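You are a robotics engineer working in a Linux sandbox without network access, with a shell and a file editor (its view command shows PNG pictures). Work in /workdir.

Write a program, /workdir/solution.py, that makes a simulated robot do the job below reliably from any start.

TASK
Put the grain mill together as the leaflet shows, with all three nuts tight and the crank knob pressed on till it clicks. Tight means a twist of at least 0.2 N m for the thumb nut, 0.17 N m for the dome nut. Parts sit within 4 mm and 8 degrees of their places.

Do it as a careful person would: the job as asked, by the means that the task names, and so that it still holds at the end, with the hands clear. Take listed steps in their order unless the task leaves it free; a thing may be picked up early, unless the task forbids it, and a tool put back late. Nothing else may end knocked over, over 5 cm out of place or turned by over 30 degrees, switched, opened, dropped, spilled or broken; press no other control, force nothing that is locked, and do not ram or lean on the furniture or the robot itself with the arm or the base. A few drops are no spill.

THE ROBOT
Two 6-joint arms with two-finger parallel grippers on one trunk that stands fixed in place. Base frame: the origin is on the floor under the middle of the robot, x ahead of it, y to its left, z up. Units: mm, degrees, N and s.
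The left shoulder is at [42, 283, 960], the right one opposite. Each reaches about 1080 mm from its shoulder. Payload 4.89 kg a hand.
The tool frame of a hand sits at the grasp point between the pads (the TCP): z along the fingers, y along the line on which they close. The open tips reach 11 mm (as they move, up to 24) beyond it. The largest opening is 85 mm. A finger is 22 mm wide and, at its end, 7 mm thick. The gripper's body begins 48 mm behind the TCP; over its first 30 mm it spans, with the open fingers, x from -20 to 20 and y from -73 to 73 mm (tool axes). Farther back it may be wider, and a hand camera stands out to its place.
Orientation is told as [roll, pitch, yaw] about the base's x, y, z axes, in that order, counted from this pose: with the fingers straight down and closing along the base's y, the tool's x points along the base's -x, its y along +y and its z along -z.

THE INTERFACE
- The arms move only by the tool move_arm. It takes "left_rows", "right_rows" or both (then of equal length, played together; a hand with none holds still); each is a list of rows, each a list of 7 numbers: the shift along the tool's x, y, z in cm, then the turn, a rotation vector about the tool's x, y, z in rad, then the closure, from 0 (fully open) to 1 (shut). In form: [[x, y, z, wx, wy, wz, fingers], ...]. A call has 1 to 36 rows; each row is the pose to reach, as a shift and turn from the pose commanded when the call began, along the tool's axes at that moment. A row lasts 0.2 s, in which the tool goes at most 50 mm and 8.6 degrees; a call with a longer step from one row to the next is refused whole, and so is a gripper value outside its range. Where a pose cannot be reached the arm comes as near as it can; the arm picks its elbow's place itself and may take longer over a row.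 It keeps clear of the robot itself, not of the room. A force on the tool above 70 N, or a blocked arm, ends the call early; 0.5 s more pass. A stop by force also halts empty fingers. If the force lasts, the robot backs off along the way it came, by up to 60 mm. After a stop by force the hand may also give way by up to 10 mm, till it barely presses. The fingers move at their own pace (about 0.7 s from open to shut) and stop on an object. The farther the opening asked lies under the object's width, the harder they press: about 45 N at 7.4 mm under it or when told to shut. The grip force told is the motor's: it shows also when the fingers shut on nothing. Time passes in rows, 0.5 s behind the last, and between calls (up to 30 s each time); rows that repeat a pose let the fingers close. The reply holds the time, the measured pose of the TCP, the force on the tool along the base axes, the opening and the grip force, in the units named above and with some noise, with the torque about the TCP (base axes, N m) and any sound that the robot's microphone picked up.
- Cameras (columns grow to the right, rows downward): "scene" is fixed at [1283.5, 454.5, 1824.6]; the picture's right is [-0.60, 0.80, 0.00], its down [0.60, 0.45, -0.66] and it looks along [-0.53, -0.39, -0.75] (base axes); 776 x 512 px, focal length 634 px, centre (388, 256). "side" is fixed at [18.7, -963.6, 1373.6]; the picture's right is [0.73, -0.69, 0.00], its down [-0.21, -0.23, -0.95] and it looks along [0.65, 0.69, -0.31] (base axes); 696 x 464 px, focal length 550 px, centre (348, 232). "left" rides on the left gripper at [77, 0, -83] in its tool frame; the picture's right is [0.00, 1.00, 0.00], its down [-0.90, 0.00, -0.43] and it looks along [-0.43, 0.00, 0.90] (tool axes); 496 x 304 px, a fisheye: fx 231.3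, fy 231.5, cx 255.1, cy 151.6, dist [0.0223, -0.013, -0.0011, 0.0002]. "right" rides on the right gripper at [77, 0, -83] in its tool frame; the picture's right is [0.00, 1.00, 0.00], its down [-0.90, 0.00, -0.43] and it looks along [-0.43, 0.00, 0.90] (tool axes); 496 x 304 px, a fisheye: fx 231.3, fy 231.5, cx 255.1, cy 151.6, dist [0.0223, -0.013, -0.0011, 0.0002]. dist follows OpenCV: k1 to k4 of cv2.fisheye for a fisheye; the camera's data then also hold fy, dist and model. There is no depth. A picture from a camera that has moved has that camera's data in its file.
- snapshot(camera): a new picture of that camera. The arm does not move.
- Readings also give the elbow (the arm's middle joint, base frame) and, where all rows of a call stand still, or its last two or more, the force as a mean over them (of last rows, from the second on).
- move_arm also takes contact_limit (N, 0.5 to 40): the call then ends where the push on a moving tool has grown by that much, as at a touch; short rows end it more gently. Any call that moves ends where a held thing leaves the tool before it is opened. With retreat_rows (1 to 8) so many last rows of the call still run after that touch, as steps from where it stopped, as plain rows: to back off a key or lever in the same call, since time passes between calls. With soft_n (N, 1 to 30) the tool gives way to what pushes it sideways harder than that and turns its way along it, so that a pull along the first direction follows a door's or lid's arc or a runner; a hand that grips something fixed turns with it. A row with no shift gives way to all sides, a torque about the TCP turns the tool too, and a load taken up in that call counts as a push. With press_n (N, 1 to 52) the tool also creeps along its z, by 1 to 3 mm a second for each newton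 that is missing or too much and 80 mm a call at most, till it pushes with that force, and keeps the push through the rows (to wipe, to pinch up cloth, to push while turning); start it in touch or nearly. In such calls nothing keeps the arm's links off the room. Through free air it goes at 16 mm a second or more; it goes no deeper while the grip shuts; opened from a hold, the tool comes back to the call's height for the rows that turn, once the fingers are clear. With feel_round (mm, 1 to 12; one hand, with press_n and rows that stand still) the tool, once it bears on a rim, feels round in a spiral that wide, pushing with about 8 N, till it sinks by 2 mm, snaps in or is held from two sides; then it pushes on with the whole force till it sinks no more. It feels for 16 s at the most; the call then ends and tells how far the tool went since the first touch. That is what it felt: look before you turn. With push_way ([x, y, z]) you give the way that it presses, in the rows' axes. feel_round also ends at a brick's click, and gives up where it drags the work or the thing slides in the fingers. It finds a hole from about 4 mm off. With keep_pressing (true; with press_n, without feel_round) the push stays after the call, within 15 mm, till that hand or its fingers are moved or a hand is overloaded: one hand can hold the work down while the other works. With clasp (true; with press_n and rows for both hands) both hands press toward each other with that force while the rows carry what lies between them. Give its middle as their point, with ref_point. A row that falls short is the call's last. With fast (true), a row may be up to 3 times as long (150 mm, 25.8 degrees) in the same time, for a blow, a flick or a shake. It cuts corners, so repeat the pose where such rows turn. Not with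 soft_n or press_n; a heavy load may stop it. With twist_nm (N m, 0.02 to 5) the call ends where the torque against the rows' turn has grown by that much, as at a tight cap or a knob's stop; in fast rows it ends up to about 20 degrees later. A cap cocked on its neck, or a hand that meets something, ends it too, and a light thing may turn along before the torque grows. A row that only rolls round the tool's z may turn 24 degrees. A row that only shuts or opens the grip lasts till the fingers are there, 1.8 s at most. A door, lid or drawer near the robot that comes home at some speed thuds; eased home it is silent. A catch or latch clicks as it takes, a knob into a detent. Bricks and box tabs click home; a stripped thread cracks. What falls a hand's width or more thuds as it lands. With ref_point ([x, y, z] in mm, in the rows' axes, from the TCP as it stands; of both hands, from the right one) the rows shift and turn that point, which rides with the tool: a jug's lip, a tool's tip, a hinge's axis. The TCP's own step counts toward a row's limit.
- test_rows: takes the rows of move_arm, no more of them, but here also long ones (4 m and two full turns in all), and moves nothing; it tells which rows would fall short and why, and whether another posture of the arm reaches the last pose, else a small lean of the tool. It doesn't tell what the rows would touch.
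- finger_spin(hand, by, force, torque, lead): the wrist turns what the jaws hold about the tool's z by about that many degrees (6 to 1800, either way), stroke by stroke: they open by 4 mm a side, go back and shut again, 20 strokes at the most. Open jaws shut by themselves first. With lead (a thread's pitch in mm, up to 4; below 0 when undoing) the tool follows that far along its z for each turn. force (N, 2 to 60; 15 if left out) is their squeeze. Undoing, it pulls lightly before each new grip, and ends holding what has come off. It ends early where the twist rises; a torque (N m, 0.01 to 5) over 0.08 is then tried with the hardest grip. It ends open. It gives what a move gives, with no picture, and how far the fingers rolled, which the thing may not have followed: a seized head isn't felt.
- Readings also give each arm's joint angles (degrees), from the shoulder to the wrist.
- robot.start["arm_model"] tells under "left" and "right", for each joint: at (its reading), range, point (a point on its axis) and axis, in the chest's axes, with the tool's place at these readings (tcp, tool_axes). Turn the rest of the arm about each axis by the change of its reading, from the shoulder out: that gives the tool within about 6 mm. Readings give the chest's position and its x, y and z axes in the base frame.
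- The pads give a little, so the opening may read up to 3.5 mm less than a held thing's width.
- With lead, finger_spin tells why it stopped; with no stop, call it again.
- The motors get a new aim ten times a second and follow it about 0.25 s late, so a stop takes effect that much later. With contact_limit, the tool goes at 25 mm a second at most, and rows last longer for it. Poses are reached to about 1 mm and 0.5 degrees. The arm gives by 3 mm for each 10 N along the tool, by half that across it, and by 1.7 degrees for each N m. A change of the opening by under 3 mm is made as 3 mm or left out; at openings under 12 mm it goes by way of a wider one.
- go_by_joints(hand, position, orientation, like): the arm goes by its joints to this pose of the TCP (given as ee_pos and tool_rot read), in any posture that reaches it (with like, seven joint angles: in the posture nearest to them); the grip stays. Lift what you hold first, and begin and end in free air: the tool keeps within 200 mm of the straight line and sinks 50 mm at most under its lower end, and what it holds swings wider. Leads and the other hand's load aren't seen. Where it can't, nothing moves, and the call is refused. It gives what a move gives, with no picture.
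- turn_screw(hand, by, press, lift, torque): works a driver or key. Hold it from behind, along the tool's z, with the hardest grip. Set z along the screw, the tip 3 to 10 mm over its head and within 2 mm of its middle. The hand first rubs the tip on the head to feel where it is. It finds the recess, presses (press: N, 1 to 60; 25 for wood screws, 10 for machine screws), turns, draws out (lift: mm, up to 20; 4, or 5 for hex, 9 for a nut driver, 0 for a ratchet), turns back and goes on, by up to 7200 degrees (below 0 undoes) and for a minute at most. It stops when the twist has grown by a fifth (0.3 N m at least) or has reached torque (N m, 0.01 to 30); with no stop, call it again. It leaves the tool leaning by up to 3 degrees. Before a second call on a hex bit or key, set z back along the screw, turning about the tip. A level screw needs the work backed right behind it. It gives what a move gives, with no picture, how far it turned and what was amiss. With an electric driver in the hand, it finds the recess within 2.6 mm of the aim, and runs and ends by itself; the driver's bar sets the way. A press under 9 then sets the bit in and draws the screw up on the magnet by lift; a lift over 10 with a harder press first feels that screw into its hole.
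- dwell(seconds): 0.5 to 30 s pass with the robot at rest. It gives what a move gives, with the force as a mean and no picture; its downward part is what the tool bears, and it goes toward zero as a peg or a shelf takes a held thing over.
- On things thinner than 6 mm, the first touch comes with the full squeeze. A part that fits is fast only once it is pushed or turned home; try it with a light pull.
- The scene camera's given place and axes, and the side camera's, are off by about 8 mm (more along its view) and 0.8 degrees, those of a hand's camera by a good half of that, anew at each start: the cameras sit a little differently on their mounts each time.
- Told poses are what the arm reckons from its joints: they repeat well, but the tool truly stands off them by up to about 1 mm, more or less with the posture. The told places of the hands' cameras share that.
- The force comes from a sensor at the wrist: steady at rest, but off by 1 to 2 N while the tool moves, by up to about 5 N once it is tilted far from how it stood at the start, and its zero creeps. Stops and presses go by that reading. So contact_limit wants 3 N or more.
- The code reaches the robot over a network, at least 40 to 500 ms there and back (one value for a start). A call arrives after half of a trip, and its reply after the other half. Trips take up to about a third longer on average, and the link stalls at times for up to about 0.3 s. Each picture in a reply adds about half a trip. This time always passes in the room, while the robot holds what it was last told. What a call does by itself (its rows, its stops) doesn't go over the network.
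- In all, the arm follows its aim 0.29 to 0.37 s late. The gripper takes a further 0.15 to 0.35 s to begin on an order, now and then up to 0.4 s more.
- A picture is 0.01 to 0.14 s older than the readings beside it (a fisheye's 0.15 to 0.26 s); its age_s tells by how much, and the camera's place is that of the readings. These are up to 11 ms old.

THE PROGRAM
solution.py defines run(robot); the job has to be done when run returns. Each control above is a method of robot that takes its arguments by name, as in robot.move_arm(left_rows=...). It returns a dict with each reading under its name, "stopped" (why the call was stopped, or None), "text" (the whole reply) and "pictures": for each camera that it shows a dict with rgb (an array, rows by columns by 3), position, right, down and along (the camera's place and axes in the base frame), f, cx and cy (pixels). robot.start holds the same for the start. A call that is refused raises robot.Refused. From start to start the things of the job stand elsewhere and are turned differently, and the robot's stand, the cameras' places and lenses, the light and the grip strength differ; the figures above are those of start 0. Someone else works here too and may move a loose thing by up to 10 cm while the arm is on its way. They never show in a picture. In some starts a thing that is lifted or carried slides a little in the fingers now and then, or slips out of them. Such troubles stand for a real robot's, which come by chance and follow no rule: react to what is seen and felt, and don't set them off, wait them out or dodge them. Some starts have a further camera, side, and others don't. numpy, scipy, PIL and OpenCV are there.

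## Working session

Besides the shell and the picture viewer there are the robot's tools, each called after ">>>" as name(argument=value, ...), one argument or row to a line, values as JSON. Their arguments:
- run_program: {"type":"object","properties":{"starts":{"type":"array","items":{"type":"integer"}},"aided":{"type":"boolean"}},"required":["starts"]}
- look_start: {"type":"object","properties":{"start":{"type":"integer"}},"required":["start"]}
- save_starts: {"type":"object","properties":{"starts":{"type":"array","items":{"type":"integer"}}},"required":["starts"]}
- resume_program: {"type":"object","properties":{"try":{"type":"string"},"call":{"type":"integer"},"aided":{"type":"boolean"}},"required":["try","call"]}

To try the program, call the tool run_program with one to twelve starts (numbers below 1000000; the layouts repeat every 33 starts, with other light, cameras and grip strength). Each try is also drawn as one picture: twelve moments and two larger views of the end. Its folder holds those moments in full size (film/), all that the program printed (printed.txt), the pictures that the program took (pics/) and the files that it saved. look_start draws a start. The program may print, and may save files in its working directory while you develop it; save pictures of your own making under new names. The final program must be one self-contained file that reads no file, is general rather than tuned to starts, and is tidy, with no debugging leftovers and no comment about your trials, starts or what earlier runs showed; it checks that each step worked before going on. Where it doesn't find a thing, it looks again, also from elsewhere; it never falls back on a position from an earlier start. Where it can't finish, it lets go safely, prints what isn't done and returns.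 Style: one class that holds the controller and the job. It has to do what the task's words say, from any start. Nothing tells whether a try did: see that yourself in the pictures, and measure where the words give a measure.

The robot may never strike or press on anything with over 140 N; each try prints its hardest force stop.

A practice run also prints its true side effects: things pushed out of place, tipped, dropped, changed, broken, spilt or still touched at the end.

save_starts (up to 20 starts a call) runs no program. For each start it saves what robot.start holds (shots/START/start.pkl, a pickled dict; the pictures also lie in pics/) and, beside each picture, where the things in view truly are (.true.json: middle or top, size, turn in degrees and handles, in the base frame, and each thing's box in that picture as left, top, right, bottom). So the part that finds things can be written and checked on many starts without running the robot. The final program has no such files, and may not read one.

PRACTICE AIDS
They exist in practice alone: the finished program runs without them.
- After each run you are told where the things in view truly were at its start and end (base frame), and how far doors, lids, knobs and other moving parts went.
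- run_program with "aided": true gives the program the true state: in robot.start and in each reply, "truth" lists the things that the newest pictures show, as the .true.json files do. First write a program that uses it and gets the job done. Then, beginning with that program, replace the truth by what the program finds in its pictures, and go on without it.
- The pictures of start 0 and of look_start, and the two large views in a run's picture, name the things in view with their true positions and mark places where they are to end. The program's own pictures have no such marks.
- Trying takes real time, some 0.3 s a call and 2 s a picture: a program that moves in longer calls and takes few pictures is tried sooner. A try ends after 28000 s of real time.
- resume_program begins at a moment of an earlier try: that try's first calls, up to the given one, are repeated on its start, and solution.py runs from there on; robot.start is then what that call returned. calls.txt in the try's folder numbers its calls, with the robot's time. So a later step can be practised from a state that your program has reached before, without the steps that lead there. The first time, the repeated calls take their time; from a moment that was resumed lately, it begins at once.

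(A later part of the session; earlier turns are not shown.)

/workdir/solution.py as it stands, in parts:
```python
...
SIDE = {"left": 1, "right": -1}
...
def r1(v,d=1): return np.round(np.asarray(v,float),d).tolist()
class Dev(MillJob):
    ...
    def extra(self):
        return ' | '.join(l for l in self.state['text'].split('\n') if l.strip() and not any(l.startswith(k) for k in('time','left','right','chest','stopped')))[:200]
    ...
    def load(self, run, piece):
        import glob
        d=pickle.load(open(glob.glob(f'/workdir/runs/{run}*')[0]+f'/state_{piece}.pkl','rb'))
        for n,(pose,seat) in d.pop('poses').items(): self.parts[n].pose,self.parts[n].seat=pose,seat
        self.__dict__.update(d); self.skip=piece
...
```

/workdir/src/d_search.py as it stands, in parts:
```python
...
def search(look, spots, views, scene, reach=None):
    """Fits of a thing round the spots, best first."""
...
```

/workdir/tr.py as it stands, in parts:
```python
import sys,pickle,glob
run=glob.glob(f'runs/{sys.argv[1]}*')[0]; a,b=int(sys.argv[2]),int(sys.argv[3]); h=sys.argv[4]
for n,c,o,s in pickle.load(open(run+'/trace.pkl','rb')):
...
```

>>> run_program(
  starts=[20,25,9,5],
  aided=true,
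)

```text
start 20: the program ran to its end; ended at 343 s after 126 calls; force stops 0; side effects: none; picture: runs/027_start20/film.png
truly, at the start (base frame, mm): mill body middle [649.0, 31.0, 1013.0], turned -82.0 degrees; bed stone middle [553.0, 485.0, 933.0], turned 91.0 degrees; mill spring middle [725.0, -290.0, 933.0], turned -90.0 degrees; runner stone middle [526.0, 344.0, 926.0], turned 4.0 degrees; mill spindle middle [707.0, 331.0, 1011.0], turned -91.0 degrees; feed cone middle [725.0, -240.0, 934.0], turned -90.0 degrees; stone casing middle [724.0, 434.0, 948.0], turned 6.0 degrees; grain hopper middle [694.0, 561.0, 951.0], turned -91.0 degrees; mill bridge middle [650.0, -113.0, 938.0], turned 0.0 degrees; bronze bushing middle [742.0, -166.0, 932.0], turned 61.0 degrees; nylon collar middle [625.0, -290.0, 933.0], turned -90.0 degrees; mill crank middle [647.0, -155.0, 948.0], turned 177.0 degrees; flour tray middle [684.0, 229.0, 946.0], turned -119.0 degrees; thumb nut middle [607.0, -208.0, 930.0], turned 143.0 degrees; thumb nut middle [544.0, -277.0, 927.0], turned 77.0 degrees; dome nut middle [551.0, -197.0, 933.0], turned 176.0 degrees
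truly, at the end (base frame, mm): mill body middle [650.0, 29.0, 1013.0], turned 90.0 degrees; bed stone middle [650.0, 30.0, 1000.0], turned 34.0 degrees; mill spring middle [650.0, 31.0, 1000.0], turned -70.0 degrees; runner stone middle [525.0, 343.0, 926.0], turned 4.0 degrees; mill spindle middle [707.0, 331.0, 1011.0], turned -91.0 degrees; feed cone middle [725.0, -240.0, 934.0], turned -90.0 degrees; stone casing middle [724.0, 434.0, 948.0], turned 6.0 degrees; grain hopper middle [694.0, 561.0, 951.0], turned -91.0 degrees; mill bridge middle [650.0, -113.0, 938.0], turned 0.0 degrees; bronze bushing middle [742.0, -166.0, 932.0], turned 61.0 degrees; nylon collar middle [625.0, -290.0, 933.0], turned -90.0 degrees; mill crank middle [647.0, -155.0, 948.0], turned 177.0 degrees; flour tray middle [684.0, 229.0, 946.0], turned -119.0 degrees; thumb nut middle [607.0, -208.0, 930.0], turned 143.0 degrees; thumb nut middle [544.0, -277.0, 927.0], turned 77.0 degrees; dome nut middle [551.0, -197.0, 933.0], turned 176.0 degrees
a pose was not reached
a pose was not reached
a pose was not reached
a pose was not reached
Not done: fit the runner stone; fit the spindle; fit the feed cone; fit the casing; fit the hopper; fit the bridge; run the first thumb nut down; tighten the second thumb nut; tighten the first thumb nut; fit the bushing; fit the collar; fit the crank; tighten the dome nut; press the knob on; set the crank; slide the tray in

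start 25: the program ran to its end; ended at 662 s after 252 calls; force stops 0; side effects: none; picture: runs/027_start25/film.png
truly, at the start (base frame, mm): mill body middle [673.0, -24.0, 1013.0], turned -93.0 degrees; bed stone middle [636.0, 492.0, 933.0], turned -92.0 degrees; mill spring middle [779.0, -334.0, 933.0], turned -91.0 degrees; runner stone middle [615.0, 267.0, 934.0], turned -153.0 degrees; mill spindle middle [760.0, 255.0, 1011.0], turned -90.0 degrees; feed cone middle [779.0, -284.0, 934.0], turned -91.0 degrees; stone casing middle [781.0, 349.0, 948.0], turned -83.0 degrees; grain hopper middle [767.0, 479.0, 951.0], turned -171.0 degrees; mill bridge middle [706.0, -157.0, 938.0], turned -1.0 degrees; bronze bushing middle [735.0, -245.0, 932.0], turned 128.0 degrees; nylon collar middle [663.0, -290.0, 933.0], turned -79.0 degrees; mill crank middle [638.0, -218.0, 944.0], turned -174.0 degrees; flour tray middle [718.0, 138.0, 946.0], turned 100.0 degrees; thumb nut middle [597.0, -291.0, 927.0], turned 75.0 degrees; thumb nut middle [629.0, -335.0, 930.0], turned -91.0 degrees; dome nut middle [733.0, -306.0, 933.0], turned -142.0 degrees
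truly, at the end (base frame, mm): mill body middle [669.0, -19.0, 1013.0], turned -93.0 degrees; bed stone middle [669.0, -20.0, 1000.0], turned -142.0 degrees; mill spring middle [668.0, -21.0, 1000.0], turned -84.0 degrees; runner stone middle [668.0, -19.0, 1021.0], turned -176.0 degrees; mill spindle middle [669.0, -19.0, 1061.0], turned -86.0 degrees; feed cone middle [668.0, -19.0, 1043.0], turned -8.0 degrees; stone casing middle [669.0, -20.0, 1015.0], turned -114.0 degrees; grain hopper middle [669.0, -20.0, 1061.0], turned 146.0 degrees; mill bridge middle [668.0, -19.0, 1095.0], turned -93.0 degrees; bronze bushing middle [735.0, -245.0, 932.0], turned 128.0 degrees; nylon collar middle [663.0, -290.0, 933.0], turned -79.0 degrees; mill crank middle [638.0, -218.0, 944.0], turned -174.0 degrees; flour tray middle [718.0, 138.0, 946.0], turned 100.0 degrees; thumb nut middle [653.0, -117.0, 922.0], turned 120.0 degrees; thumb nut middle [629.0, -335.0, 930.0], turned -91.0 degrees; dome nut middle [733.0, -306.0, 933.0], turned -142.0 degrees
the first thumb nut is not between the fingers
the first thumb nut is not between the fingers
the first thumb nut is not between the fingers
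the first thumb nut is not between the fingers
Not done: run the first thumb nut down; tighten the second thumb nut; tighten the first thumb nut; fit the bushing; fit the collar; fit the crank; tighten the dome nut; press the knob on; set the crank; slide the tray in

start 9: the program ran to its end; ended at 943 s after 324 calls; force stops 0; side effects: none; picture: runs/027_start9/film.png
truly, at the start (base frame, mm): mill body middle [669.0, -82.0, 1013.0], turned -93.0 degrees; bed stone middle [638.0, 456.0, 933.0], turned 108.0 degrees; mill spring middle [775.0, -390.0, 933.0], turned -90.0 degrees; runner stone middle [618.0, 235.0, 934.0], turned 23.0 degrees; mill spindle middle [772.0, 197.0, 1011.0], turned -92.0 degrees; feed cone middle [775.0, -340.0, 934.0], turned -90.0 degrees; stone casing middle [775.0, 281.0, 948.0], turned -85.0 degrees; grain hopper middle [768.0, 420.0, 951.0], turned -68.0 degrees; mill bridge middle [700.0, -213.0, 938.0], turned 0.0 degrees; bronze bushing middle [790.0, -279.0, 932.0], turned 25.0 degrees; nylon collar middle [675.0, -390.0, 933.0], turned -90.0 degrees; mill crank middle [690.0, -270.0, 948.0], turned 0.0 degrees; flour tray middle [676.0, 96.0, 946.0], turned 178.0 degrees; thumb nut middle [664.0, -318.0, 930.0], turned 47.0 degrees; thumb nut middle [625.0, -392.0, 930.0], turned -90.0 degrees; dome nut middle [725.0, -390.0, 933.0], turned -90.0 degrees
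truly, at the end (base frame, mm): mill body middle [669.0, -69.0, 1013.0], turned -90.0 degrees; bed stone middle [670.0, -69.0, 1000.0], turned 49.0 degrees; mill spring middle [669.0, -70.0, 1000.0], turned -33.0 degrees; runner stone middle [667.0, -69.0, 1021.0], turned 31.0 degrees; mill spindle middle [664.0, -69.0, 1061.0], turned -58.0 degrees; feed cone middle [665.0, -69.0, 1044.0], turned 38.0 degrees; stone casing middle [775.0, 281.0, 948.0], turned -85.0 degrees; grain hopper middle [768.0, 420.0, 951.0], turned -68.0 degrees; mill bridge middle [700.0, -213.0, 938.0], turned 0.0 degrees; bronze bushing middle [790.0, -279.0, 932.0], turned 25.0 degrees; nylon collar middle [675.0, -390.0, 933.0], turned -90.0 degrees; mill crank middle [690.0, -270.0, 948.0], turned 0.0 degrees; flour tray middle [676.0, 96.0, 946.0], turned 178.0 degrees; thumb nut middle [664.0, -318.0, 930.0], turned 47.0 degrees; thumb nut middle [625.0, -392.0, 930.0], turned -90.0 degrees; dome nut middle [725.0, -390.0, 933.0], turned -90.0 degrees
the feed cone cannot be put in from this grip
the feed cone is not in its seat
the feed cone was not found
the feed cone was not found
Not done: fit the feed cone; fit the casing; fit the hopper; fit the bridge; run the first thumb nut down; tighten the second thumb nut; tighten the first thumb nut; fit the bushing; fit the collar; fit the crank; tighten the dome nut; press the knob on; set the crank; slide the tray in

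start 5: the program ran to its end; ended at 900 s after 309 calls; force stops 0; side effects: none; picture: runs/027_start5/film.png
truly, at the start (base frame, mm): mill body middle [685.0, -23.0, 1013.0], turned 1.0 degrees; bed stone middle [563.0, 496.0, 933.0], turned -53.0 degrees; mill spring middle [725.0, -340.0, 933.0], turned -90.0 degrees; runner stone middle [568.0, 325.0, 934.0], turned 26.0 degrees; mill spindle middle [710.0, 255.0, 1011.0], turned -90.0 degrees; feed cone middle [743.0, -253.0, 934.0], turned 87.0 degrees; stone casing middle [730.0, 399.0, 948.0], turned -172.0 degrees; grain hopper middle [699.0, 546.0, 951.0], turned -103.0 degrees; mill bridge middle [650.0, -163.0, 938.0], turned 0.0 degrees; bronze bushing middle [552.0, -246.0, 932.0], turned 89.0 degrees; nylon collar middle [625.0, -340.0, 933.0], turned -90.0 degrees; mill crank middle [640.0, -220.0, 948.0], turned 0.0 degrees; flour tray middle [651.0, 150.0, 946.0], turned -90.0 degrees; thumb nut middle [603.0, -286.0, 930.0], turned -114.0 degrees; thumb nut middle [553.0, -354.0, 930.0], turned 56.0 degrees; dome nut middle [675.0, -340.0, 933.0], turned -90.0 degrees
truly, at the end (base frame, mm): mill body middle [671.0, -16.0, 1013.0], turned -89.0 degrees; bed stone middle [671.0, -16.0, 1000.0], turned -100.0 degrees; runner stone middle [671.0, -16.0, 1021.0], turned 2.0 degrees; mill spindle middle [670.0, -17.0, 1062.0], turned -88.0 degrees; feed cone middle [670.0, -17.0, 1043.0], turned 174.0 degrees; stone casing middle [670.0, -15.0, 1015.0], turned 151.0 degrees; grain hopper middle [670.0, -15.0, 1061.0], turned -145.0 degrees; mill bridge middle [671.0, -16.0, 1095.0], turned 91.0 degrees; bronze bushing middle [552.0, -246.0, 932.0], turned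 89.0 degrees; nylon collar middle [625.0, -340.0, 933.0], turned -90.0 degrees; mill crank middle [640.0, -220.0, 948.0], turned 0.0 degrees; flour tray middle [651.0, 150.0, 946.0], turned -90.0 degrees; thumb nut middle [603.0, -286.0, 930.0], turned -114.0 degrees; thumb nut middle [666.0, -66.0, 1113.0], turned 26.0 degrees; dome nut middle [675.0, -340.0, 933.0], turned -90.0 degrees; crank knob middle [691.0, -266.0, 937.0], turned -16.0 degrees
the first thumb nut is not in its seat
there is no room to grip the first thumb nut
there is no room to grip the first thumb nut
there is no room to grip the first thumb nut
Not done: run the first thumb nut down; tighten the second thumb nut; tighten the first thumb nut; fit the bushing; fit the collar; fit the crank; tighten the dome nut; press the knob on; set the crank; slide the tray in
```

```bash
cd /workdir; grep -v stock runs/027_start25/log.txt | cut -c1-210 | head -150
```

```text
#27 t63    saved 1 at call 27
#27 t63 == 1 find_front cpu 48
#29 t91   meas body  1 0.70 [-0.2, 0.1, -0.2] [0.0, 0.0, -0.1] err [1.1, 0.2, -0.1] tilt 0/0 yaw -92/-93
#29 t91    saved 2 at call 29
#29 t91 == 2 site_mill cpu 48
#29 t91    saved 3 at call 29
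#29 t91 == 3 mount_part bed stone cpu 49
#34 t103  confirm bed stone True 2 0.58 err [0.3, -0.9, -0.6] tilt 0/0 yaw -0/-92
#36 t108  plan left -2.5 cost 2.0 play 15 tilt 0 drop 0 err [0.3, -0.8, -0.8] tilt 0/0 yaw -0/-92
#37 t111      l {'contact_limit': 8} [-512.6, -58.9, 31.3] F [0.6, 0.2, -0.5] Mz 0.0 op 85.1 0.0 q -14  
#41 t121   gauge [-0.6, 0.0, 0.3] [0.1, -1.0, 0.0] 0.56 err [0.1, -1.4, -1.2] tilt 1/0 yaw -45/-143
#41 t121   meas body  1 0.66 [0.7, -1.1, 0.2] [0.1, -0.2, -0.1] err [-0.2, -0.2, 0.2] tilt 0/0 yaw -93/-93
#41 t121   meas body focus 1 0.73 [-0.0, 0.0, 0.2] [-0.0, 0.0, -0.0] err [-0.1, -0.2, 0.4] tilt 0/0 yaw -93/-93
#43 t125   gauge [0.4, -0.1, 0.0] [0.1, 0.8, 0.0] 0.62 err [-0.3, -1.0, -1.0] tilt 1/1 yaw -48/-146
#43 t125   meas body  2 0.72 [0.1, 0.2, 0.1] [0.0, -0.0, 0.0] err [0.0, -0.2, 0.3] tilt 0/0 yaw -93/-93
#43 t125   meas body focus 2 0.77 [-0.0, -0.0, 0.1] [-0.0, 0.0, -0.0] err [0.0, -0.2, 0.4] tilt 0/0 yaw -93/-93
#44 t129      l {'contact_limit': 5} [0.2, -0.1, 74.2] F [-0.6, -0.5, 0.4] Mz -0.02 op 69.2 22.5 q -22 STOP 15 (left) 
#49 t141   meas body  2 0.69 [0.5, 0.1, -0.3] [0.1, -0.1, -0.1] err [-0.1, -0.7, -0.0] tilt 0/0 yaw -93/-93
#49 t141   meas bed stone  2 0.74 [-0.4, 0.1, -0.9] [0.6, -0.3, -0.0] err [-0.2, -1.3, -1.4] tilt 1/0 yaw -47/-146
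#49 t141    saved 4 at call 49
#49 t141 == 4 mount_part spring cpu 50
#54 t157  confirm spring True 2 0.44 err [0.2, -0.5, -1.2] tilt 0/0 yaw -1/-91
#56 t162  plan right -6.9 cost 1.0 play 14 tilt 15 drop 11.5 err [0.1, -0.6, -1.1] tilt 0/0 yaw -1/-91
#57 t165      r {'contact_limit': 8} [301.5, 118.2, 43.5] F [-1.4, -0.6, -0.5] Mz 0.07 op 37.2 0.0 q 66  
#61 t173   gauge [-0.6, 0.5, 0.3] [-1.1, -1.0, 0.3] 0.46 err [0.7, -0.3, -2.1] tilt 1/1 yaw -63/-87
#61 t173   meas body  1 0.65 [-1.4, 0.9, -0.1] [0.1, 0.1, 0.2] err [0.8, 0.5, -0.0] tilt 0/0 yaw -92/-93
#61 t173   meas bed stone focus 1 0.67 [-0.5, 0.2, -0.4] [0.0, 0.0, -0.0] err [0.6, -0.0, -1.0] tilt 0/0 yaw -47/-146
#63 t177   gauge [-1.0, 0.0, 1.6] [0.1, 0.0, -0.0] 0.44 err [1.5, -1.7, -3.1] tilt 0/1 yaw -62/-87
#63 t177   meas body  2 0.70 [-0.1, -0.1, -0.2] [-0.2, 0.0, -0.2] err [1.0, 0.5, -0.2] tilt 0/0 yaw -93/-93
#63 t177   meas bed stone focus 2 0.68 [-0.4, -0.1, -0.5] [0.0, 0.0, 0.0] err [0.6, -0.2, -1.3] tilt 0/0 yaw -48/-146
#65 t181      r {'contact_limit': 5} [0.2, 0.1, 90.1] F [-0.8, -0.6, -1.1] Mz 0.05 op 24.1 22.1 q 90 STOP 11 (right) 
#66 t199      r {'press_n': 8, 'feel_round': 3} [-1.0, -4.6, 83.0] F [4.1, 3.8, 6.0] Mz -0.01 op 23.5 22.5 q 90  the right tool went since the first touch: [-4.6, 1.1, -0.1]
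#71 t210   meas body  2 0.38 [-3.1, -4.2, -0.7] [-0.4, 1.0, -1.3] err [1.5, -2.9, -0.9] tilt 1/0 yaw -94/-93
#71 t210   meas spring  2 0.52 [-0.7, -0.7, -1.3] [-0.4, 4.4, -0.0] err [1.8, -0.4, -0.6] tilt 6/0 yaw -64/-84
#71 t210    saved 5 at call 71
#71 t210 == 5 mount_part runner stone cpu 53
#76 t224  confirm runner stone True 2 0.59 err [-0.2, -0.8, -0.3] tilt 0/0 yaw 26/-153
#78 t229  plan left -2.5 cost 2.0 play 15 tilt 0 drop 0 err [-0.2, -0.7, -0.3] tilt 0/0 yaw 27/-153
#79 t233      l {'contact_limit': 8} [-279.6, -74.4, 22.8] F [0.0, -1.0, 0.3] Mz 0.01 op 84.8 0.0 q -38  
#83 t242   gauge [-0.7, 0.1, 0.8] [-0.0, -1.0, 0.2] 0.46 err [-0.5, -0.7, -0.6] tilt 1/0 yaw 30/-83
#83 t242   meas body  1 0.64 [2.2, -2.5, -0.7] [-0.2, -1.5, 0.6] err [-0.8, -1.0, 0.4] tilt 1/0 yaw -93/-93
#83 t242   meas body focus 1 0.72 [0.2, -0.1, 0.0] [0.0, -0.0, -0.0] err [-0.9, -1.1, 0.5] tilt 1/0 yaw -93/-93
#85 t248   gauge [0.3, -0.1, -0.2] [-0.2, 0.3, 0.2] 0.53 err [0.1, -1.1, -1.0] tilt 1/1 yaw -63/-176
#85 t248   meas body  2 0.66 [0.5, 0.7, -0.3] [0.1, -0.4, -0.5] err [-0.3, -0.9, 0.1] tilt 0/0 yaw -94/-93
#85 t248   meas body focus 2 0.70 [-0.0, -0.0, -0.0] [0.0, 0.0, 0.0] err [-0.3, -0.9, 0.1] tilt 0/0 yaw -94/-93
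#87 t253      l {'contact_limit': 5} [-0.0, -0.1, 95.4] F [-0.1, -0.4, -1.1] Mz 0.0 op 70.0 22.8 q -38 STOP 13 (left) 
#92 t264   meas body  2 0.69 [0.3, 0.5, 0.1] [0.5, -0.1, 0.3] err [-0.6, -1.1, 0.2] tilt 0/0 yaw -93/-93
#92 t264   meas runner stone  2 0.55 [-0.3, 0.6, -0.5] [-0.2, 0.3, -9.4] err [-0.2, -0.6, -0.7] tilt 0/0 yaw -73/-176
#92 t264  spin runner stone 97.1 err [-0.6, -1.1, -0.3] tilt 0/0 yaw 4/-176
#92 t264    saved 6 at call 92
#92 t264 == 6 mount_part spindle cpu 55
#96 t271  confirm spindle True 2 0.35 err [0.3, 0.0, 0.4] tilt 0/0 yaw -0/-90
#98 t276  plan left -2.8 cost 2.0 play 24 tilt 30 drop 0 err [-0.1, -0.7, 0.4] tilt 0/0 yaw -0/-90
#99 t279      l {'contact_limit': 8} [-278.8, 67.8, 162.4] F [0.2, 0.1, 0.2] Mz 0.01 op 33.6 0.0 q 3  
#103 t286   gauge [-1.3, 0.1, 1.4] [-0.2, 0.6, 0.1] 0.45 err [3.1, -0.8, -0.9] tilt 0/0 yaw 4/-86
#103 t286   meas body  1 0.62 [-0.2, 1.5, -0.3] [0.1, -0.0, -0.1] err [0.7, -0.9, -0.1] tilt 0/0 yaw -93/-93
#103 t286   meas runner stone focus 1 0.56 [-0.0, -0.1, -0.1] [-0.0, 0.0, 0.0] err [0.6, -1.0, -0.7] tilt 0/0 yaw 4/-176
#105 t289   gauge [-0.0, -0.1, 0.0] [-0.0, 0.4, 0.0] 0.50 err [3.2, -1.0, 0.0] tilt 0/1 yaw 4/-86
#105 t289   meas body  2 0.65 [0.4, -0.6, 0.7] [-0.1, -0.1, -0.0] err [0.3, -1.0, 0.6] tilt 0/0 yaw -94/-93
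#105 t289   meas runner stone focus 2 0.58 [0.3, 0.2, -0.4] [-0.0, 0.0, -0.0] err [0.6, -0.8, -0.3] tilt 0/0 yaw 4/-176
#106 t296      l {'contact_limit': 5} [-0.5, 0.3, 57.7] F [-0.5, -0.2, 1.0] Mz 0.04 op 10.1 23.0 q 31 STOP 30 (left) 
#111 t305   meas body  2 0.72 [-0.1, -1.3, 1.0] [-0.1, 0.1, 0.1] err [-0.8, -0.9, 1.6] tilt 0/0 yaw -93/-93
#111 t305   meas spindle  2 0.57 [-0.5, 0.0, -2.4] [0.1, 0.3, 0.0] err [-0.9, -1.0, -0.8] tilt 0/0 yaw 4/-86
#111 t305    saved 7 at call 111
#111 t305 == 7 mount_part feed cone cpu 57
#116 t318  confirm feed cone True 2 0.49 err [1.0, -0.8, -0.9] tilt 0/0 yaw 0/-91
#119 t327  plan right -13.1 cost 2.0 play 14 tilt 30 drop 0 err [1.0, -0.7, -0.7] tilt 0/0 yaw 0/-91
#120 t330      r {'contact_limit': 8} [250.9, 127.3, 34.0] F [-1.4, -0.2, -0.9] Mz 0.12 op 44.0 0.1 q -74  
#124 t338   gauge [1.2, 0.1, -2.9] [-0.1, -1.6, -0.0] 0.55 err [1.3, 0.0, 2.3] tilt 1/0 yaw 169/-8
#124 t338   meas body  1 0.62 [-1.0, 1.7, 0.3] [-0.1, -0.2, -0.1] err [1.2, 0.2, 1.8] tilt 0/0 yaw -94/-93
#124 t338   meas spindle focus 1 0.37 [-1.6, -0.6, -0.0] [0.0, -0.0, -0.0] err [-0.3, -0.3, 1.8] tilt 0/0 yaw 4/-86
#126 t341   gauge [0.5, 0.1, -0.9] [-0.1, -0.2, -0.0] 0.57 err [0.5, 0.1, 2.9] tilt 0/2 yaw 169/-8
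#126 t341   meas body  2 0.64 [0.2, 0.1, 0.5] [0.2, -0.3, 0.3] err [0.9, 0.5, 2.3] tilt 0/0 yaw -93/-93
#126 t341   meas spindle focus 2 0.37 [-1.1, -1.4, 0.0] [0.0, -0.0, -0.0] err [-0.1, -0.6, 2.3] tilt 0/0 yaw 4/-86
#127 t350      r {'contact_limit': 5} [1.5, -1.1, 136.6] F [-0.9, 0.4, -1.5] Mz 0.0 op 30.0 22.4 q -144  
#128 t352      r {'contact_limit': 5} [1.4, -1.1, 119.5] F [-1.3, 0.3, 0.4] Mz 0.02 op 30.0 22.6 q -144 STOP 8 (right) 
#133 t365   meas body  2 0.60 [0.5, -0.4, -2.0] [-0.1, 0.4, -0.1] err [0.6, -0.7, 0.3] tilt 0/0 yaw -93/-93
#133 t365   meas feed cone  2 0.62 [-0.3, -0.6, 0.1] [-1.4, 0.4, -0.0] err [1.9, -0.5, -0.3] tilt 1/0 yaw 169/-8
#133 t365    saved 8 at call 133
#133 t365 == 8 mount_part casing cpu 59
#138 t378  confirm casing True 2 0.63 err [0.1, -0.9, -0.5] tilt 0/0 yaw 0/-83
#140 t383  plan left -8.3 cost 2.0 play 14 tilt 30 drop 2.5 err [0.2, -1.0, -0.2] tilt 0/0 yaw 0/-83
#141 t386      l {'contact_limit': 8} [-328.1, 86.2, 76.4] F [-0.4, -0.1, -0.1] Mz 0.02 op 24.1 0.0 q 0  
#145 t395   gauge [2.4, -1.0, -0.4] [0.9, -0.5, -0.5] 0.58 err [0.3, -1.2, -0.1] tilt 1/1 yaw -33/-115
#145 t395   meas body  1 0.63 [0.9, -0.7, 0.3] [0.1, -0.2, -0.1] err [-0.3, -1.2, 0.5] tilt 0/0 yaw -94/-93
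#145 t395   meas body focus 1 0.68 [0.0, -0.0, 0.1] [-0.0, -0.0, 0.0] err [-0.4, -1.2, 0.6] tilt 0/0 yaw -93/-93
#147 t398   gauge [0.1, -0.1, 0.1] [0.1, 0.1, -0.1] 0.57 err [0.7, -1.1, -0.5] tilt 0/1 yaw -33/-115
#147 t398   meas body  2 0.68 [0.1, 0.1, -0.0] [-0.0, -0.0, -0.0] err [-0.2, -1.3, 0.5] tilt 0/0 yaw -94/-93
#147 t398   meas body focus 2 0.74 [-0.0, -0.1, 0.2] [-0.0, -0.0, 0.0] err [-0.2, -1.2, 0.7] tilt 0/0 yaw -94/-93
#148 t407      l {'contact_limit': 5} [-0.1, -0.2, 91.7] F [1.1, -0.2, -1.2] Mz -0.02 op 9.5 22.9 q -5  
#149 t410      l {'contact_limit': 5} [0.3, -0.3, 78.0] F [0.8, -0.3, 0.1] Mz -0.03 op 9.2 22.2 q -5 STOP 11 (left) 
#154 t420   meas body  2 0.64 [-0.8, -0.4, -0.4] [-0.0, 0.2, 0.2] err [-0.5, -0.9, 0.1] tilt 0/0 yaw -93/-93
#154 t420   meas casing  2 0.61 [0.8, -0.3, -0.7] [0.0, -0.0, 0.0] err [0.1, -0.6, -1.1] tilt 0/0 yaw -33/-114
#154 t420    saved 9 at call 154
#154 t420 == 9 mount_part hopper cpu 61
#158 t430  confirm hopper True 2 0.61 err [0.4, -1.4, 0.2] tilt 0/0 yaw -0/-171
#161 t438  plan left -2.7 cost 2.0 play 12 tilt 30 drop 0 err [0.4, -1.3, 0.4] tilt 0/0 yaw -0/-171
#162 t441      l {'contact_limit': 8} [-449.0, 75.3, 82.7] F [-1.5, 0.3, 0.5] Mz -0.02 op 15.7 0.1 q -2  
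#166 t450   gauge [-0.9, -1.1, 0.8] [-0.2, 0.4, 0.1] 0.60 err [-0.2, -0.9, -0.1] tilt 1/0 yaw -33/145
#166 t450   meas body  1 0.63 [0.8, 0.3, 0.7] [0.2, -0.3, -0.3] err [-0.6, -1.0, 0.7] tilt 1/0 yaw -94/-93
#166 t450   meas casing focus 1 0.50 [0.4, -0.8, 0.3] [0.0, -0.0, 0.0] err [-0.7, -0.9, 0.5] tilt 1/0 yaw -34/-114
#168 t454   gauge [0.1, -0.2, -0.1] [0.1, 0.0, -0.0] 0.59 err [0.2, -1.4, -0.7] tilt 1/1 yaw -33/145
#168 t454   meas body  2 0.68 [0.2, 0.1, -0.3] [-0.2, 0.1, 0.2] err [-0.1, -1.4, 0.4] tilt 0/0 yaw -93/-93
#168 t454   meas casing focus 2 0.57 [0.5, -0.4, -0.9] [-0.0, -0.0, 0.0] err [0.1, -1.0, -1.0] tilt 0/0 yaw -33/-114
#170 t464      l {'contact_limit': 5} [0.8, 0.1, 119.3] F [0.3, -0.5, -2.2] Mz 0.05 op 4.8 21.1 q -4  
#171 t465      l {'contact_limit': 5} [1.1, 0.2, 117.9] F [0.7, -0.6, -0.6] Mz 0.0 op 4.8 20.3 q -4 STOP 5 (left) 
#176 t474   meas body  2 0.67 [-1.2, -0.6, 0.2] [-0.2, 0.4, 0.2] err [-0.4, -0.9, 0.6] tilt 0/0 yaw -93/-93
#176 t474   meas hopper  2 0.67 [0.8, -0.3, -0.2] [0.1, -0.1, 0.0] err [0.1, -0.5, 0.4] tilt 0/0 yaw -33/146
#176 t474    saved 10 at call 176
#176 t474 == 10 mount_part bridge cpu 63
#181 t485  confirm bridge True 2 0.51 err [0.4, 0.1, -0.4] tilt 0/0 yaw -1/-1
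#183 t489  plan right -8.5 cost 1.0 play 14 tilt 15 drop 0 err [0.5, 0.1, -0.4] tilt 0/0 yaw -1/-1
#184 t492      r {'contact_limit': 8} [132.6, 79.2, 45.4] F [0.2, 0.5, 0.4] Mz 0.06 op 38.9 0.0 q 10  
#188 t502   gauge [0.5, -0.1, 0.2] [0.3, 0.4, 0.1] 0.46 err [0.9, -0.6, -0.0] tilt 1/0 yaw 87/-93
#188 t502   meas body  1 0.67 [0.2, 1.3, 1.6] [0.0, 0.2, 0.1] err [0.9, -1.4, 2.1] tilt 0/0 yaw -93/-93
#188 t502   meas body focus 1 0.00 [0.0, 0.0, 0.0] [0.0, 0.0, 0.0] err [0.8, -1.4, 2.0] tilt 0/0 yaw -93/-93
#190 t505   gauge [0.2, 0.0, 0.2] [0.3, -0.2, -0.2] 0.47 err [0.7, 0.7, -1.1] tilt 1/0 yaw 87/-93
#190 t505   meas body  2 0.64 [-0.2, 0.0, -0.5] [-0.1, -0.0, -0.1] err [1.0, -1.2, 1.6] tilt 0/0 yaw -93/-93
#190 t505   meas body focus 2 0.00 [0.0, 0.0, 0.0] [0.0, 0.0, 0.0] err [1.0, -1.2, 1.6] tilt 0/0 yaw -93/-93
#191 t511      r {'contact_limit': 5} [-0.6, -0.3, 181.6] F [0.6, 2.1, 2.0] Mz 0.03 op 26.0 22.8 q 109 STOP 25 (right) 
#192 t518      r {'press_n': 8, 'feel_round': 3} [-1.9, -1.4, 173.4] F [1.3, 0.3, 2.2] Mz 0.05 op 26.0 22.7 q 110 STOP 3 (right hand): it sank and bears again, or is held from two sides the right tool went sinc
#193 t519      r {'contact_limit': 5} [-1.9, -1.4, 173.4] F [1.1, 0.8, 2.0] Mz 0.06 op 26.0 22.3 q 110 STOP 5 (right) 
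#198 t528   meas body  2 0.63 [-2.0, -1.0, -0.8] [-0.0, 0.2, -0.1] err [0.2, 0.5, 0.7] tilt 0/0 yaw -93/-93
#198 t528   meas bridge  2 0.54 [0.3, 0.0, -1.2] [-2.3, 0.4, -0.2] err [1.2, 0.7, -1.0] tilt 2/0 yaw 86/-93
#198 t528    saved 11 at call 198
#198 t528 == 11 mount_thumb_nut first thumb nut False cpu 65
#203 t541  confirm first thumb nut True 2 0.48 err [0.3, -1.3, -0.9] tilt 44/46 yaw 14/75
#205 t544  plan left -5.7 cost 1.0 play 14 tilt 31 drop 0 err [0.4, -1.2, -0.9] tilt 46/46 yaw 14/75
#206 t547      l {'contact_limit': 8} [276.9, -68.1, 28.7] F [-0.2, 0.2, -0.6] Mz 0.0 op 40.0 0.0 q 41  
#210 t556   gauge [-1.9, 0.2, 0.1] [-0.4, -5.9, -0.2] 0.57 err [-0.6, -0.6, -2.1] tilt 6/1 yaw 87/160
#210 t556   meas body  1 0.78 [3.2, -0.3, 0.2] [0.3, -0.1, -0.1] err [-0.7, -2.6, 0.9] tilt 0/0 yaw -93/-93
#210 t556   meas body focus 1 0.67 [-0.2, -0.1, -0.0] [0.0, -0.0, -0.0] err [-0.8, -2.4, 0.9] tilt 0/0 yaw -93/-93
#212 t559   gauge [-0.0, 0.0, 0.0] [0.7, 0.5, 0.3] 0.47 err [-1.0, -1.5, -1.6] tilt 1/5 yaw 87/160
#212 t559   meas body  2 0.79 [0.0, 0.1, 0.6] [0.1, -0.1, 0.0] err [-0.8, -2.5, 1.5] tilt 0/0 yaw -93/-93
#212 t559   meas body focus 2 0.67 [0.1, 0.0, -0.0] [-0.0, 0.0, 0.0] err [-0.8, -2.6, 1.5] tilt 0/0 yaw -93/-93
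#214 t564      l {'contact_limit': 5} [62.0, -0.4, 194.2] F [0.4, -0.9, -0.1] Mz -0.01 op 26.0 22.7 q 112 STOP 11 (left) 
#219 t574   meas body  2 0.75 [-1.4, -0.3, -0.8] [-0.2, -0.1, 0.0] err [-0.7, -1.0, 0.6] tilt 0/0 yaw -93/-93
#219 t574   meas first thumb nut  2 0.20 [1.3, -0.3, 0.1] [-2.3, -2.7, -0.0] err [11.8, 36.4, 193.3] tilt 3/0 yaw 87/120
#223 t586   meas body  1 0.72 [-0.5, 2.6, 0.4] [0.2, -0.1, 0.1] err [1.6, -0.5, 1.0] tilt 0/0 yaw -93/-93
#223 t586   meas first thumb nut  1 0.20 [-2.2, 1.1, 0.0] [-0.0, -0.0, -0.0] err [12.3, 33.9, 193.5] tilt 0/0 yaw 87/120
#225 t590      r {'contact_limit': 8} [64.4, -0.6, 220.7] F [0.3, 0.6, 0.7] Mz 0.02 op 35.3 0.0 q -155  
#226 t592 !!!! CLEAR <run_path>.Trouble: the first thumb nut is not between the fingers
#231 t606   meas body  1 0.71 [0.1, -0.3, 0.1] [-0.1, -0.1, 0.1] err [1.4, -0.5, 1.0] tilt 0/0 yaw -93/-93
#231 t606   meas first thumb nut  1 0.12 [-0.4, 0.5, -0.0] [-0.0, -0.0, -0.0] err [13.1, 35.8, 193.6] tilt 0/0 yaw 87/120
#233 t611      r {'contact_limit': 8} [63.0, -0.3, 220.4] F [-0.5, 0.8, 0.3] Mz 0.01 op 34.7 0.1 q -155  
#234 t613 !!!! CLEAR <run_path>.Trouble: the first thumb nut is not between the fingers
#239 t627   meas body  1 0.70 [0.1, 0.1, 0.1] [0.0, -0.0, -0.0] err [1.5, -0.5, 1.1] tilt 0/0 yaw -93/-93
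#239 t627   meas first thumb nut  1 0.19 [-1.2, 1.6, 0.1] [-0.0, 0.0, 0.0] err [12.0, 35.1, 193.9] tilt 0/0 yaw 87/120
#241 t632      r {'contact_limit': 8} [63.1, -2.0, 220.7] F [-0.5, 0.6, -0.1] Mz 0.03 op 34.7 0.1 q -155  
#242 t634 !!!! CLEAR <run_path>.Trouble: the first thumb nut is not between the fingers
```

```bash
cd /workdir; cat > lg.py <<'E'
import sys,glob,re
# usage: lg.py run_start from_call to_call [grep]
d=glob.glob(f'runs/{sys.argv[1]}*')[0]; a,b=int(sys.argv[2]),int(sys.argv[3]); pat=sys.argv[4] if len(sys.argv)>4 else '^(?!.*(meas body|saved|stock))'
for l in open(d+'/log.txt'):
    m=re.match(r'#(\d+)',l)
    if m and a<=int(m[1])<=b and re.search(pat,l):
        l=re.sub(r'\s+',' ',l).replace("'contact_limit': ",'c').replace(', ',',').replace('thumb nut','tn').replace('<run_path>.Trouble:','').replace('the right tool went since the first touch','went').replace('the left tool went since the first touch','went')
        print(l[:190])
E
python3 lg.py 027_start20 85 126; echo; python3 lg.py 027_start9 95 175;  echo; python3 lg.py 027_start5 0 330 'STOP|CLEAR|HUNT|==|press' | tail -42
```

```text
#85 t243 r {c8} [315.9,73.7,44.8] F [0.2,-0.9,-0.1] Mz 0.05 op 36.4 0.0 q 68 
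#89 t251 gauge [-0.5,-0.5,0.3] [1.5,0.7,-0.4] 0.45 err [0.6,-0.5,-0.7] tilt 2/1 yaw -45/-71 
#89 t251 meas bed stone focus 1 0.75 [-0.6,0.8,-0.5] [0.0,0.0,0.0] err [-0.1,0.3,-0.5] tilt 0/0 yaw -45/34 
#91 t255 gauge [-0.6,0.3,0.7] [0.0,-0.2,-0.0] 0.44 err [1.1,-1.3,-1.7] tilt 0/1 yaw -45/-71 
#91 t255 meas bed stone focus 2 0.70 [-0.4,0.8,-0.2] [-0.0,0.0,0.0] err [0.1,0.1,-0.4] tilt 0/0 yaw -45/34 
#93 t261 r {c5} [-1.1,0.4,84.9] F [0.0,-1.2,3.9] Mz 0.09 op 24.1 25.8 q 77 
#98 t271 meas spring 2 0.62 [-0.9,0.5,-0.5] [-1.5,0.8,-0.0] err [0.1,-0.6,-0.7] tilt 1/0 yaw -45/-70 
#98 t271 == 5 mount_part runner stone cpu 57 
#103 t282 !!!! CLEAR  a pose was not reached 
#108 t297 confirm runner stone True 2 0.52 err [0.8,0.2,0.0] tilt 23/23 yaw 3/4 
#111 t301 !!!! CLEAR  a pose was not reached 
#117 t318 !!!! CLEAR  a pose was not reached 
#124 t336 !!!! CLEAR  a pose was not reached 
#126 t343 !!!! CLEAR NoneType: None 

#96 t242 gauge [-0.5,0.2,0.1] [-0.3,-0.7,-0.0] 0.49 err [1.1,1.0,0.2] tilt 1/0 yaw -60/-5 
#98 t246 gauge [-0.2,0.0,0.2] [0.0,-0.1,-0.1] 0.53 err [1.9,0.5,0.2] tilt 0/0 yaw -59/-5 
#99 t249 l {c5} [0.1,0.4,95.0] F [-0.3,-0.2,-1.3] Mz 0.01 op 68.9 20.6 q -31 STOP 14 (left) 
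#104 t260 meas runner stone 2 0.51 [-0.2,1.1,-0.3] [-1.0,0.1,-1.4] err [0.7,0.5,-0.1] tilt 1/0 yaw -61/-5 
#104 t260 spin runner stone 82.6 err [-0.3,-0.3,0.2] tilt 0/0 yaw -7/-5 
#104 t260 == 6 mount_part spindle cpu 48 
#108 t267 confirm spindle True 2 0.22 err [1.8,-0.0,1.4] tilt 0/0 yaw -2/-92 
#110 t271 plan left -2.7 cost 2.0 play 24 tilt 30 drop 0 err [1.7,-0.1,1.6] tilt 0/0 yaw -2/-92 
#111 t274 l {c8} [-266.0,98.5,162.9] F [0.5,0.1,0.7] Mz 0.01 op 34.3 0.2 q 6 
#115 t282 gauge [-1.5,0.1,0.5] [-0.1,-0.4,0.0] 0.53 err [2.4,-0.5,1.0] tilt 1/0 yaw -7/-97 
#115 t282 meas runner stone focus 1 0.57 [0.9,0.8,-0.2] [-0.0,0.0,-0.0] err [2.0,0.3,-0.5] tilt 0/0 yaw -7/-5 
#117 t285 gauge [0.0,0.3,0.2] [-0.1,0.3,0.0] 0.52 err [3.2,0.6,1.0] tilt 0/0 yaw -7/-97 
#117 t285 meas runner stone focus 2 0.63 [1.2,0.8,-0.7] [-0.0,0.0,0.0] err [2.0,0.5,-0.7] tilt 0/0 yaw -7/-5 
#119 t292 l {c5} [-0.5,1.4,59.3] F [1.4,0.1,0.8] Mz -0.03 op 9.9 20.4 q 22 STOP 28 (left) 
#124 t301 meas spindle 2 0.60 [0.6,-0.4,-0.8] [-0.5,0.0,0.0] err [0.6,0.0,0.2] tilt 1/0 yaw -7/-97 
#124 t301 == 7 mount_part feed cone cpu 50 
#129 t314 confirm feed cone True 2 0.51 err [-0.1,-0.1,-0.4] tilt 0/0 yaw 3/-90 
#131 t321 plan right -11.9 cost 2.0 play 14 tilt 30 drop 0 err [-0.1,0.0,-0.3] tilt 0/0 yaw 3/-90 
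#132 t324 r {c8} [265.9,105.1,34.7] F [1.3,-0.7,-0.8] Mz -0.15 op 43.6 0.1 q -48 
#136 t333 gauge [2.4,0.2,-2.6] [-0.3,-0.3,-0.2] 0.63 err [-0.3,0.2,3.3] tilt 0/1 yaw 173/28 
#136 t333 meas spindle focus 1 0.40 [-0.3,0.3,-0.0] [-0.0,-0.0,-0.0] err [-1.1,0.3,0.0] tilt 0/0 yaw -7/-97 
#138 t336 gauge [0.3,-0.1,-0.5] [0.4,-0.2,0.2] 0.62 err [0.1,-0.2,4.3] tilt 0/1 yaw 173/27 
#138 t336 meas spindle focus 2 0.44 [0.2,-0.1,-0.0] [-0.0,0.0,0.0] err [-0.9,-0.1,0.2] tilt 0/0 yaw -7/-97 
#139 t344 r {c5} [0.1,0.6,136.6] F [-2.3,-0.2,2.1] Mz 0.03 op 29.9 20.9 q -152 
#140 t346 r {c5} [0.1,0.6,121.9] F [-2.3,-0.2,2.8] Mz 0.02 op 29.9 20.6 q -152 STOP 7 (right) 
#141 t363 r {'press_n': 8,'feel_round': 3} [0.5,-2.2,120.6] F [0.9,-0.8,9.5] Mz -0.04 op 29.7 20.5 q -151 went: [-2.8,-1.3,-1.1] 
#142 t365 r {c5} [0.4,-2.2,120.6] F [-1.5,0.3,4.2] Mz -0.02 op 29.7 21.0 q -152 STOP 4 (right) 
#145 t372 gauge [0.8,0.1,-1.2] [-0.1,0.3,-0.1] 0.64 err [-0.3,0.2,4.7] tilt 0/1 yaw 173/30 
#145 t372 meas spindle focus 1 0.46 [-0.5,-0.7,-0.0] [0.0,-0.0,0.0] err [-0.8,-0.6,0.4] tilt 0/0 yaw -7/-88 
#147 t374 gauge [-0.0,-0.0,-0.1] [0.2,-0.3,0.1] 0.64 err [-0.3,-0.7,4.1] tilt 0/1 yaw 173/30 
#147 t374 meas spindle focus 2 0.46 [-0.5,-0.5,-0.0] [0.0,-0.0,0.0] err [-0.7,-0.5,0.3] tilt 0/0 yaw -7/-88 
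#148 t383 r {c5} [0.2,-0.2,136.3] F [-2.1,0.3,2.1] Mz -0.01 op 29.7 21.2 q -152 
#149 t385 r {c5} [0.3,-0.5,121.7] F [-2.3,-0.5,3.0] Mz 0.05 op 29.7 21.0 q -152 STOP 8 (right) 
#150 t402 r {'press_n': 8,'feel_round': 3} [2.1,-3.2,120.0] F [1.0,-0.5,9.2] Mz 0.0 op 29.3 20.6 q -152 went: [-3.2,-1.8,-1.7] 
#151 t404 r {c5} [1.7,-3.7,120.1] F [-0.5,-0.5,3.5] Mz 0.02 op 29.3 20.6 q -152 STOP 5 (right) 
#152 t421 r {'press_n': 8,'feel_round': 3} [4.3,-3.0,120.0] F [2.5,-2.3,10.3] Mz 0.01 op 29.3 20.7 q -154 went: [0.9,-2.6,-0.2] 
#153 t423 r {c5} [3.6,-4.1,120.1] F [0.7,-0.2,3.1] Mz -0.04 op 29.3 20.8 q -152 STOP 5 (right) 
#154 t427 !!!! CLEAR  the feed cone cannot be put in from this grip 
#156 t438 r {c5} [271.0,102.4,10.2] F [0.9,-0.9,-0.5] Mz -0.13 op 29.3 20.8 q -47 STOP 22 (right) 
#162 t452 confirm feed cone True 2 0.35 err [-0.2,-0.0,-0.7] tilt 0/0 yaw -0/-81 
#165 t460 plan right -12.8 cost 2.0 play 14 tilt 30 drop 0 err [-0.1,0.0,-0.7] tilt 0/0 yaw -0/-81 
#166 t463 r {c8} [266.5,106.8,35.2] F [1.3,-0.3,-0.5] Mz -0.13 op 44.4 0.1 q -39 
#170 t473 gauge [2.1,0.1,-3.4] [0.1,-0.5,0.0] 0.62 err [-0.2,-0.1,3.0] tilt 0/0 yaw 173/45 
#170 t473 meas spindle focus 1 0.21 [-3.4,-2.3,-0.0] [0.0,-0.0,-0.0] err [-1.4,1.1,-0.4] tilt 0/2 yaw -7/-78 
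#172 t476 gauge [0.5,-0.1,-0.8] [0.3,-0.3,0.2] 0.61 err [0.5,0.3,4.1] tilt 0/1 yaw 173/45 
#172 t476 meas spindle focus 2 0.10 [-1.5,-0.9,-0.0] [0.0,-0.0,0.0] err [0.8,2.2,-0.4] tilt 0/2 yaw -7/-78 
#174 t479 r {c5} [0.8,-2.9,238.6] F [-2.7,0.1,1.1] Mz 0.01 op 29.7 20.5 q -152 STOP 6 (right) 
#175 t492 r {'press_n': 8,'feel_round': 3} [1.2,-2.2,158.6] F [-2.0,0.5,1.7] Mz -0.02 op 29.7 20.6 q -152 

#0 t0 == 0 take_stock cpu 0 
#27 t72 == 1 find_front cpu 46 
#30 t102 == 2 site_mill cpu 46 
#43 t139 == 3 mount_part bed stone cpu 47 
#58 t183 l {c5} [0.2,0.5,74.5] F [-0.6,0.0,0.6] Mz 0.0 op 68.9 33.7 q -18 STOP 14 (left) 
#63 t196 == 4 mount_part spring cpu 49 
#84 t256 == 5 mount_part runner stone cpu 51 
#99 t299 l {c5} [-0.2,0.2,95.1] F [-0.6,0.1,-2.2] Mz -0.01 op 69.6 33.7 q -18 STOP 14 (left) 
#104 t312 == 6 mount_part spindle cpu 54 
#119 t350 l {c5} [0.4,0.9,58.2] F [-0.7,0.0,1.3] Mz -0.02 op 10.1 33.8 q 23 STOP 29 (left) 
#124 t359 == 7 mount_part feed cone cpu 55 
#141 t412 r {c5} [0.5,0.7,120.1] F [1.2,-0.8,1.5] Mz 0.07 op 30.0 33.7 q -153 STOP 9 (right) 
#142 t429 r {'press_n': 8,'feel_round': 3} [2.0,-1.6,120.0] F [3.5,-2.9,8.5] Mz 0.07 op 30.0 33.8 q -152 went: [-2.2,-1.2,-0.3] 
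#143 t431 r {c5} [1.9,-1.8,120.0] F [2.1,-0.8,2.1] Mz 0.07 op 30.0 33.9 q -152 STOP 5 (right) 
#151 t456 r {c5} [1.6,-1.5,118.1] F [1.4,-0.9,1.5] Mz 0.1 op 30.0 34.0 q -153 STOP 10 (right) 
#156 t470 == 8 mount_part casing cpu 58 
#177 t532 == 9 mount_part hopper cpu 59 
#193 t578 l {c5} [0.6,-0.4,117.3] F [-1.5,-0.3,1.4] Mz -0.14 op 3.1 30.0 q 79 STOP 5 (left) 
#198 t587 == 10 mount_part bridge cpu 62 
#214 t630 r {c5} [0.0,-0.4,174.5] F [0.3,0.3,0.6] Mz 0.03 op 25.9 33.3 q -78 STOP 30 (right) 
#219 t640 == 11 mount_thumb_nut first tn False cpu 63 
#234 t676 r {c5} [61.9,0.1,193.4] F [-0.1,0.9,1.0] Mz 0.02 op 26.4 34.2 q 72 STOP 12 (right) 
#243 t694 !!!! CLEAR  the first tn is not in its seat 
#248 t708 !!!! CLEAR  there is no room to grip the first tn 
#259 t738 HUNT first tn 0 
#267 t760 HUNT first tn 1 err [-85.3,76.7,-2.4] tilt 90/0 yaw -1/-114 
#298 t836 HUNT first tn 2 err [175.5,484.9,-190.8] tilt 0/90 yaw -0/26 
#303 t880 !!!! CLEAR  there is no room to grip the first tn 
#308 t894 !!!! CLEAR  there is no room to grip the first tn 
#309 t900 !!!! CLEAR NoneType: None 
```

```bash
cd /workdir; python3 lg.py 027_start5 219 243 '.' ; cat > trc.py <<'E'
import pickle,glob,sys
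from solution import *
d=glob.glob(f'runs/{sys.argv[1]}*')[0]; a,b=int(sys.argv[2]),int(sys.argv[3])
for c,ctl,ar,s in pickle.load(open(d+'/trace.pkl','rb')):
    if a<=c<=b:
        for h in SIDE:
            if h+'_rows' in ar:
                R=np.array(ar[h+'_rows']); print(c,f"t{s['time_s']:.0f}",h[0],len(R),r1(R[-1,:3]*10),r1(np.degrees(R[-1,3:6]),0),'->',s[h+'_ee_pos'],r1(s[h+'_tool_rot'],0),'op',s[h+'_opening'],'q',r1(s[h+'_joint angles'],0),(s['stopped'] or '')[:200], Dev.extra(Record(state=s))[:200])
E
python3 trc.py 027_start20 99 104; python3 trc.py 027_start5 232 237
```

```text
#219 t640 meas body 2 0.63 [-1.2,-1.0,-0.4] [-0.3,0.2,0.4] err [-0.5,-0.1,1.4] tilt 0/0 yaw -88/-89 
#219 t640 meas bridge 2 0.55 [-0.0,-0.6,-0.5] [-3.8,-0.6,-0.3] err [-0.1,-0.4,0.3] tilt 4/0 yaw 91/91 
#219 t640 saved 11 at call 219 
#219 t640 == 11 mount_thumb_nut first tn False cpu 63 
#223 t650 confirm first tn True 2 0.50 err [0.1,-0.2,0.8] tilt 6/0 yaw 0/56 
#225 t655 plan right -4.5 cost 1.0 play 14 tilt 9 drop 0 err [0.4,-0.5,0.8] tilt 8/0 yaw 0/56 
#226 t659 r {c8} [335.6,-128.2,37.7] F [0.0,-0.3,0.4] Mz 0.02 op 39.6 0.1 q 64 
#230 t667 gauge [-0.2,0.2,1.2] [1.2,2.1,0.3] 0.50 err [1.0,-0.7,-0.7] tilt 2/8 yaw -58/74 
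#230 t667 meas body 1 0.72 [1.0,1.0,1.2] [0.4,-0.7,-0.4] err [-0.3,0.2,2.6] tilt 1/0 yaw -89/-89 
#230 t667 meas body focus 1 0.55 [-0.2,-0.0,-0.0] [0.0,-0.0,-0.0] err [-0.3,0.4,2.6] tilt 1/0 yaw -89/-89 
#232 t670 gauge [-0.3,-0.2,0.6] [1.1,0.3,0.3] 0.56 err [1.3,-0.4,-1.1] tilt 1/5 yaw -59/74 
#232 t670 meas body 2 0.75 [-0.0,-0.3,0.2] [-0.1,-0.0,0.0] err [-0.5,0.3,2.8] tilt 1/0 yaw -89/-89 
#232 t670 meas body focus 2 0.56 [-0.1,-0.0,-0.0] [0.0,0.0,-0.0] err [-0.5,0.3,2.8] tilt 1/0 yaw -89/-89 
#234 t676 r {c5} [61.9,0.1,193.4] F [-0.1,0.9,1.0] Mz 0.02 op 26.4 34.2 q 72 STOP 12 (right) 
#239 t684 meas body 2 0.69 [-0.4,-0.3,0.0] [-0.2,0.3,-0.1] err [-0.3,0.1,2.8] tilt 0/0 yaw -89/-89 
#239 t684 meas first tn 2 0.18 [-0.0,-0.2,3.0] [7.9,0.8,-0.0] err [4.8,-12.3,7.2] tilt 8/90 yaw -59/26 
#243 t694 meas body 2 0.69 [0.2,0.4,-1.0] [-0.1,-0.0,0.1] err [0.2,-0.1,1.7] tilt 0/0 yaw -89/-89 
#243 t694 meas first tn 4 0.15 [-0.6,-1.1,0.7] [2.0,6.4,-0.0] err [5.5,-12.6,3.8] tilt 7/90 yaw -59/26 
#243 t694 !!!! CLEAR  the first tn is not in its seat 
99 t276 r 15 [194.0, -254.4, -16.1] [-0.0, 40.0, -15.0] -> [516.4, 306.1, 1002.8] [0.0, 20.0, -105.0] op 32.8 q [46.0, 42.0, 0.0, 58.0, 118.0, 81.0, 153.0]  
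101 t280 r 20 [33.7, -19.2, 4.9] [-0.0, -28.0, -107.0] -> [509.0, 334.8, 1007.8] [11.0, -13.0, -26.0] op 32.8 q [53.0, 51.0, 0.0, 42.0, 106.0, 100.0, 77.0]  
102 t281 r 9 [5.7, 7.0, -2.2] [4.0, -4.0, -25.0] -> [508.7, 335.0, 1007.9] [11.0, -13.0, -25.0] op 32.8 q [53.0, 50.0, 0.0, 42.0, 106.0, 100.0, 76.0]  
103 t282 r 9 [5.3, 7.0, -2.0] [4.0, -4.0, -25.0] -> [508.7, 335.0, 1007.9] [11.0, -13.0, -25.0] op 32.8 q [53.0, 50.0, 0.0, 42.0, 106.0, 100.0, 76.0]  
104 t287 r 21 [-289.4, -689.3, -249.3] [8.0, 15.0, -24.0] -> [430.1, -429.4, 1185.3] [-0.0, -0.0, -0.0] op 32.8 q [-22.0, -20.0, 0.0, 100.0, 81.0, 90.0, -22.0]  
233 t672 r 2 [0.6, -0.5, -0.8] [-1.0, -0.0, -0.0] -> [671.3, -78.8, 1153.4] [2.0, 12.0, -58.0] op 26.4 q [14.0, 27.0, 0.0, 55.0, 81.0, 78.0, 72.0]  
234 t676 r 16 [-4.0, -0.8, 18.9] [0.0, -0.0, -0.0] -> [671.4, -78.9, 1142.2] [2.0, 12.0, -58.0] op 26.4 q [14.0, 27.0, 0.0, 57.0, 83.0, 78.0, 72.0] stopped in row 12 (right hand): the force on the tool changed by as much as was asked; the commanded pose now lies on the row's line, as far along as the tool got 
235 t677 r 2 [0.0, 0.0, 0.0] [0.0, 0.0, 0.0] -> [671.4, -78.9, 1142.2] [2.0, 12.0, -58.0] op 35.5 q [14.0, 27.0, 0.0, 57.0, 83.0, 78.0, 72.0]  
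236 t680 r 9 [-22.1, 1.4, -26.0] [2.0, -12.0, 2.0] -> [685.2, -102.3, 1163.3] [0.0, 0.0, -60.0] op 35.3 q [16.0, 29.0, 0.0, 51.0, 79.0, 90.0, 76.0]  
```

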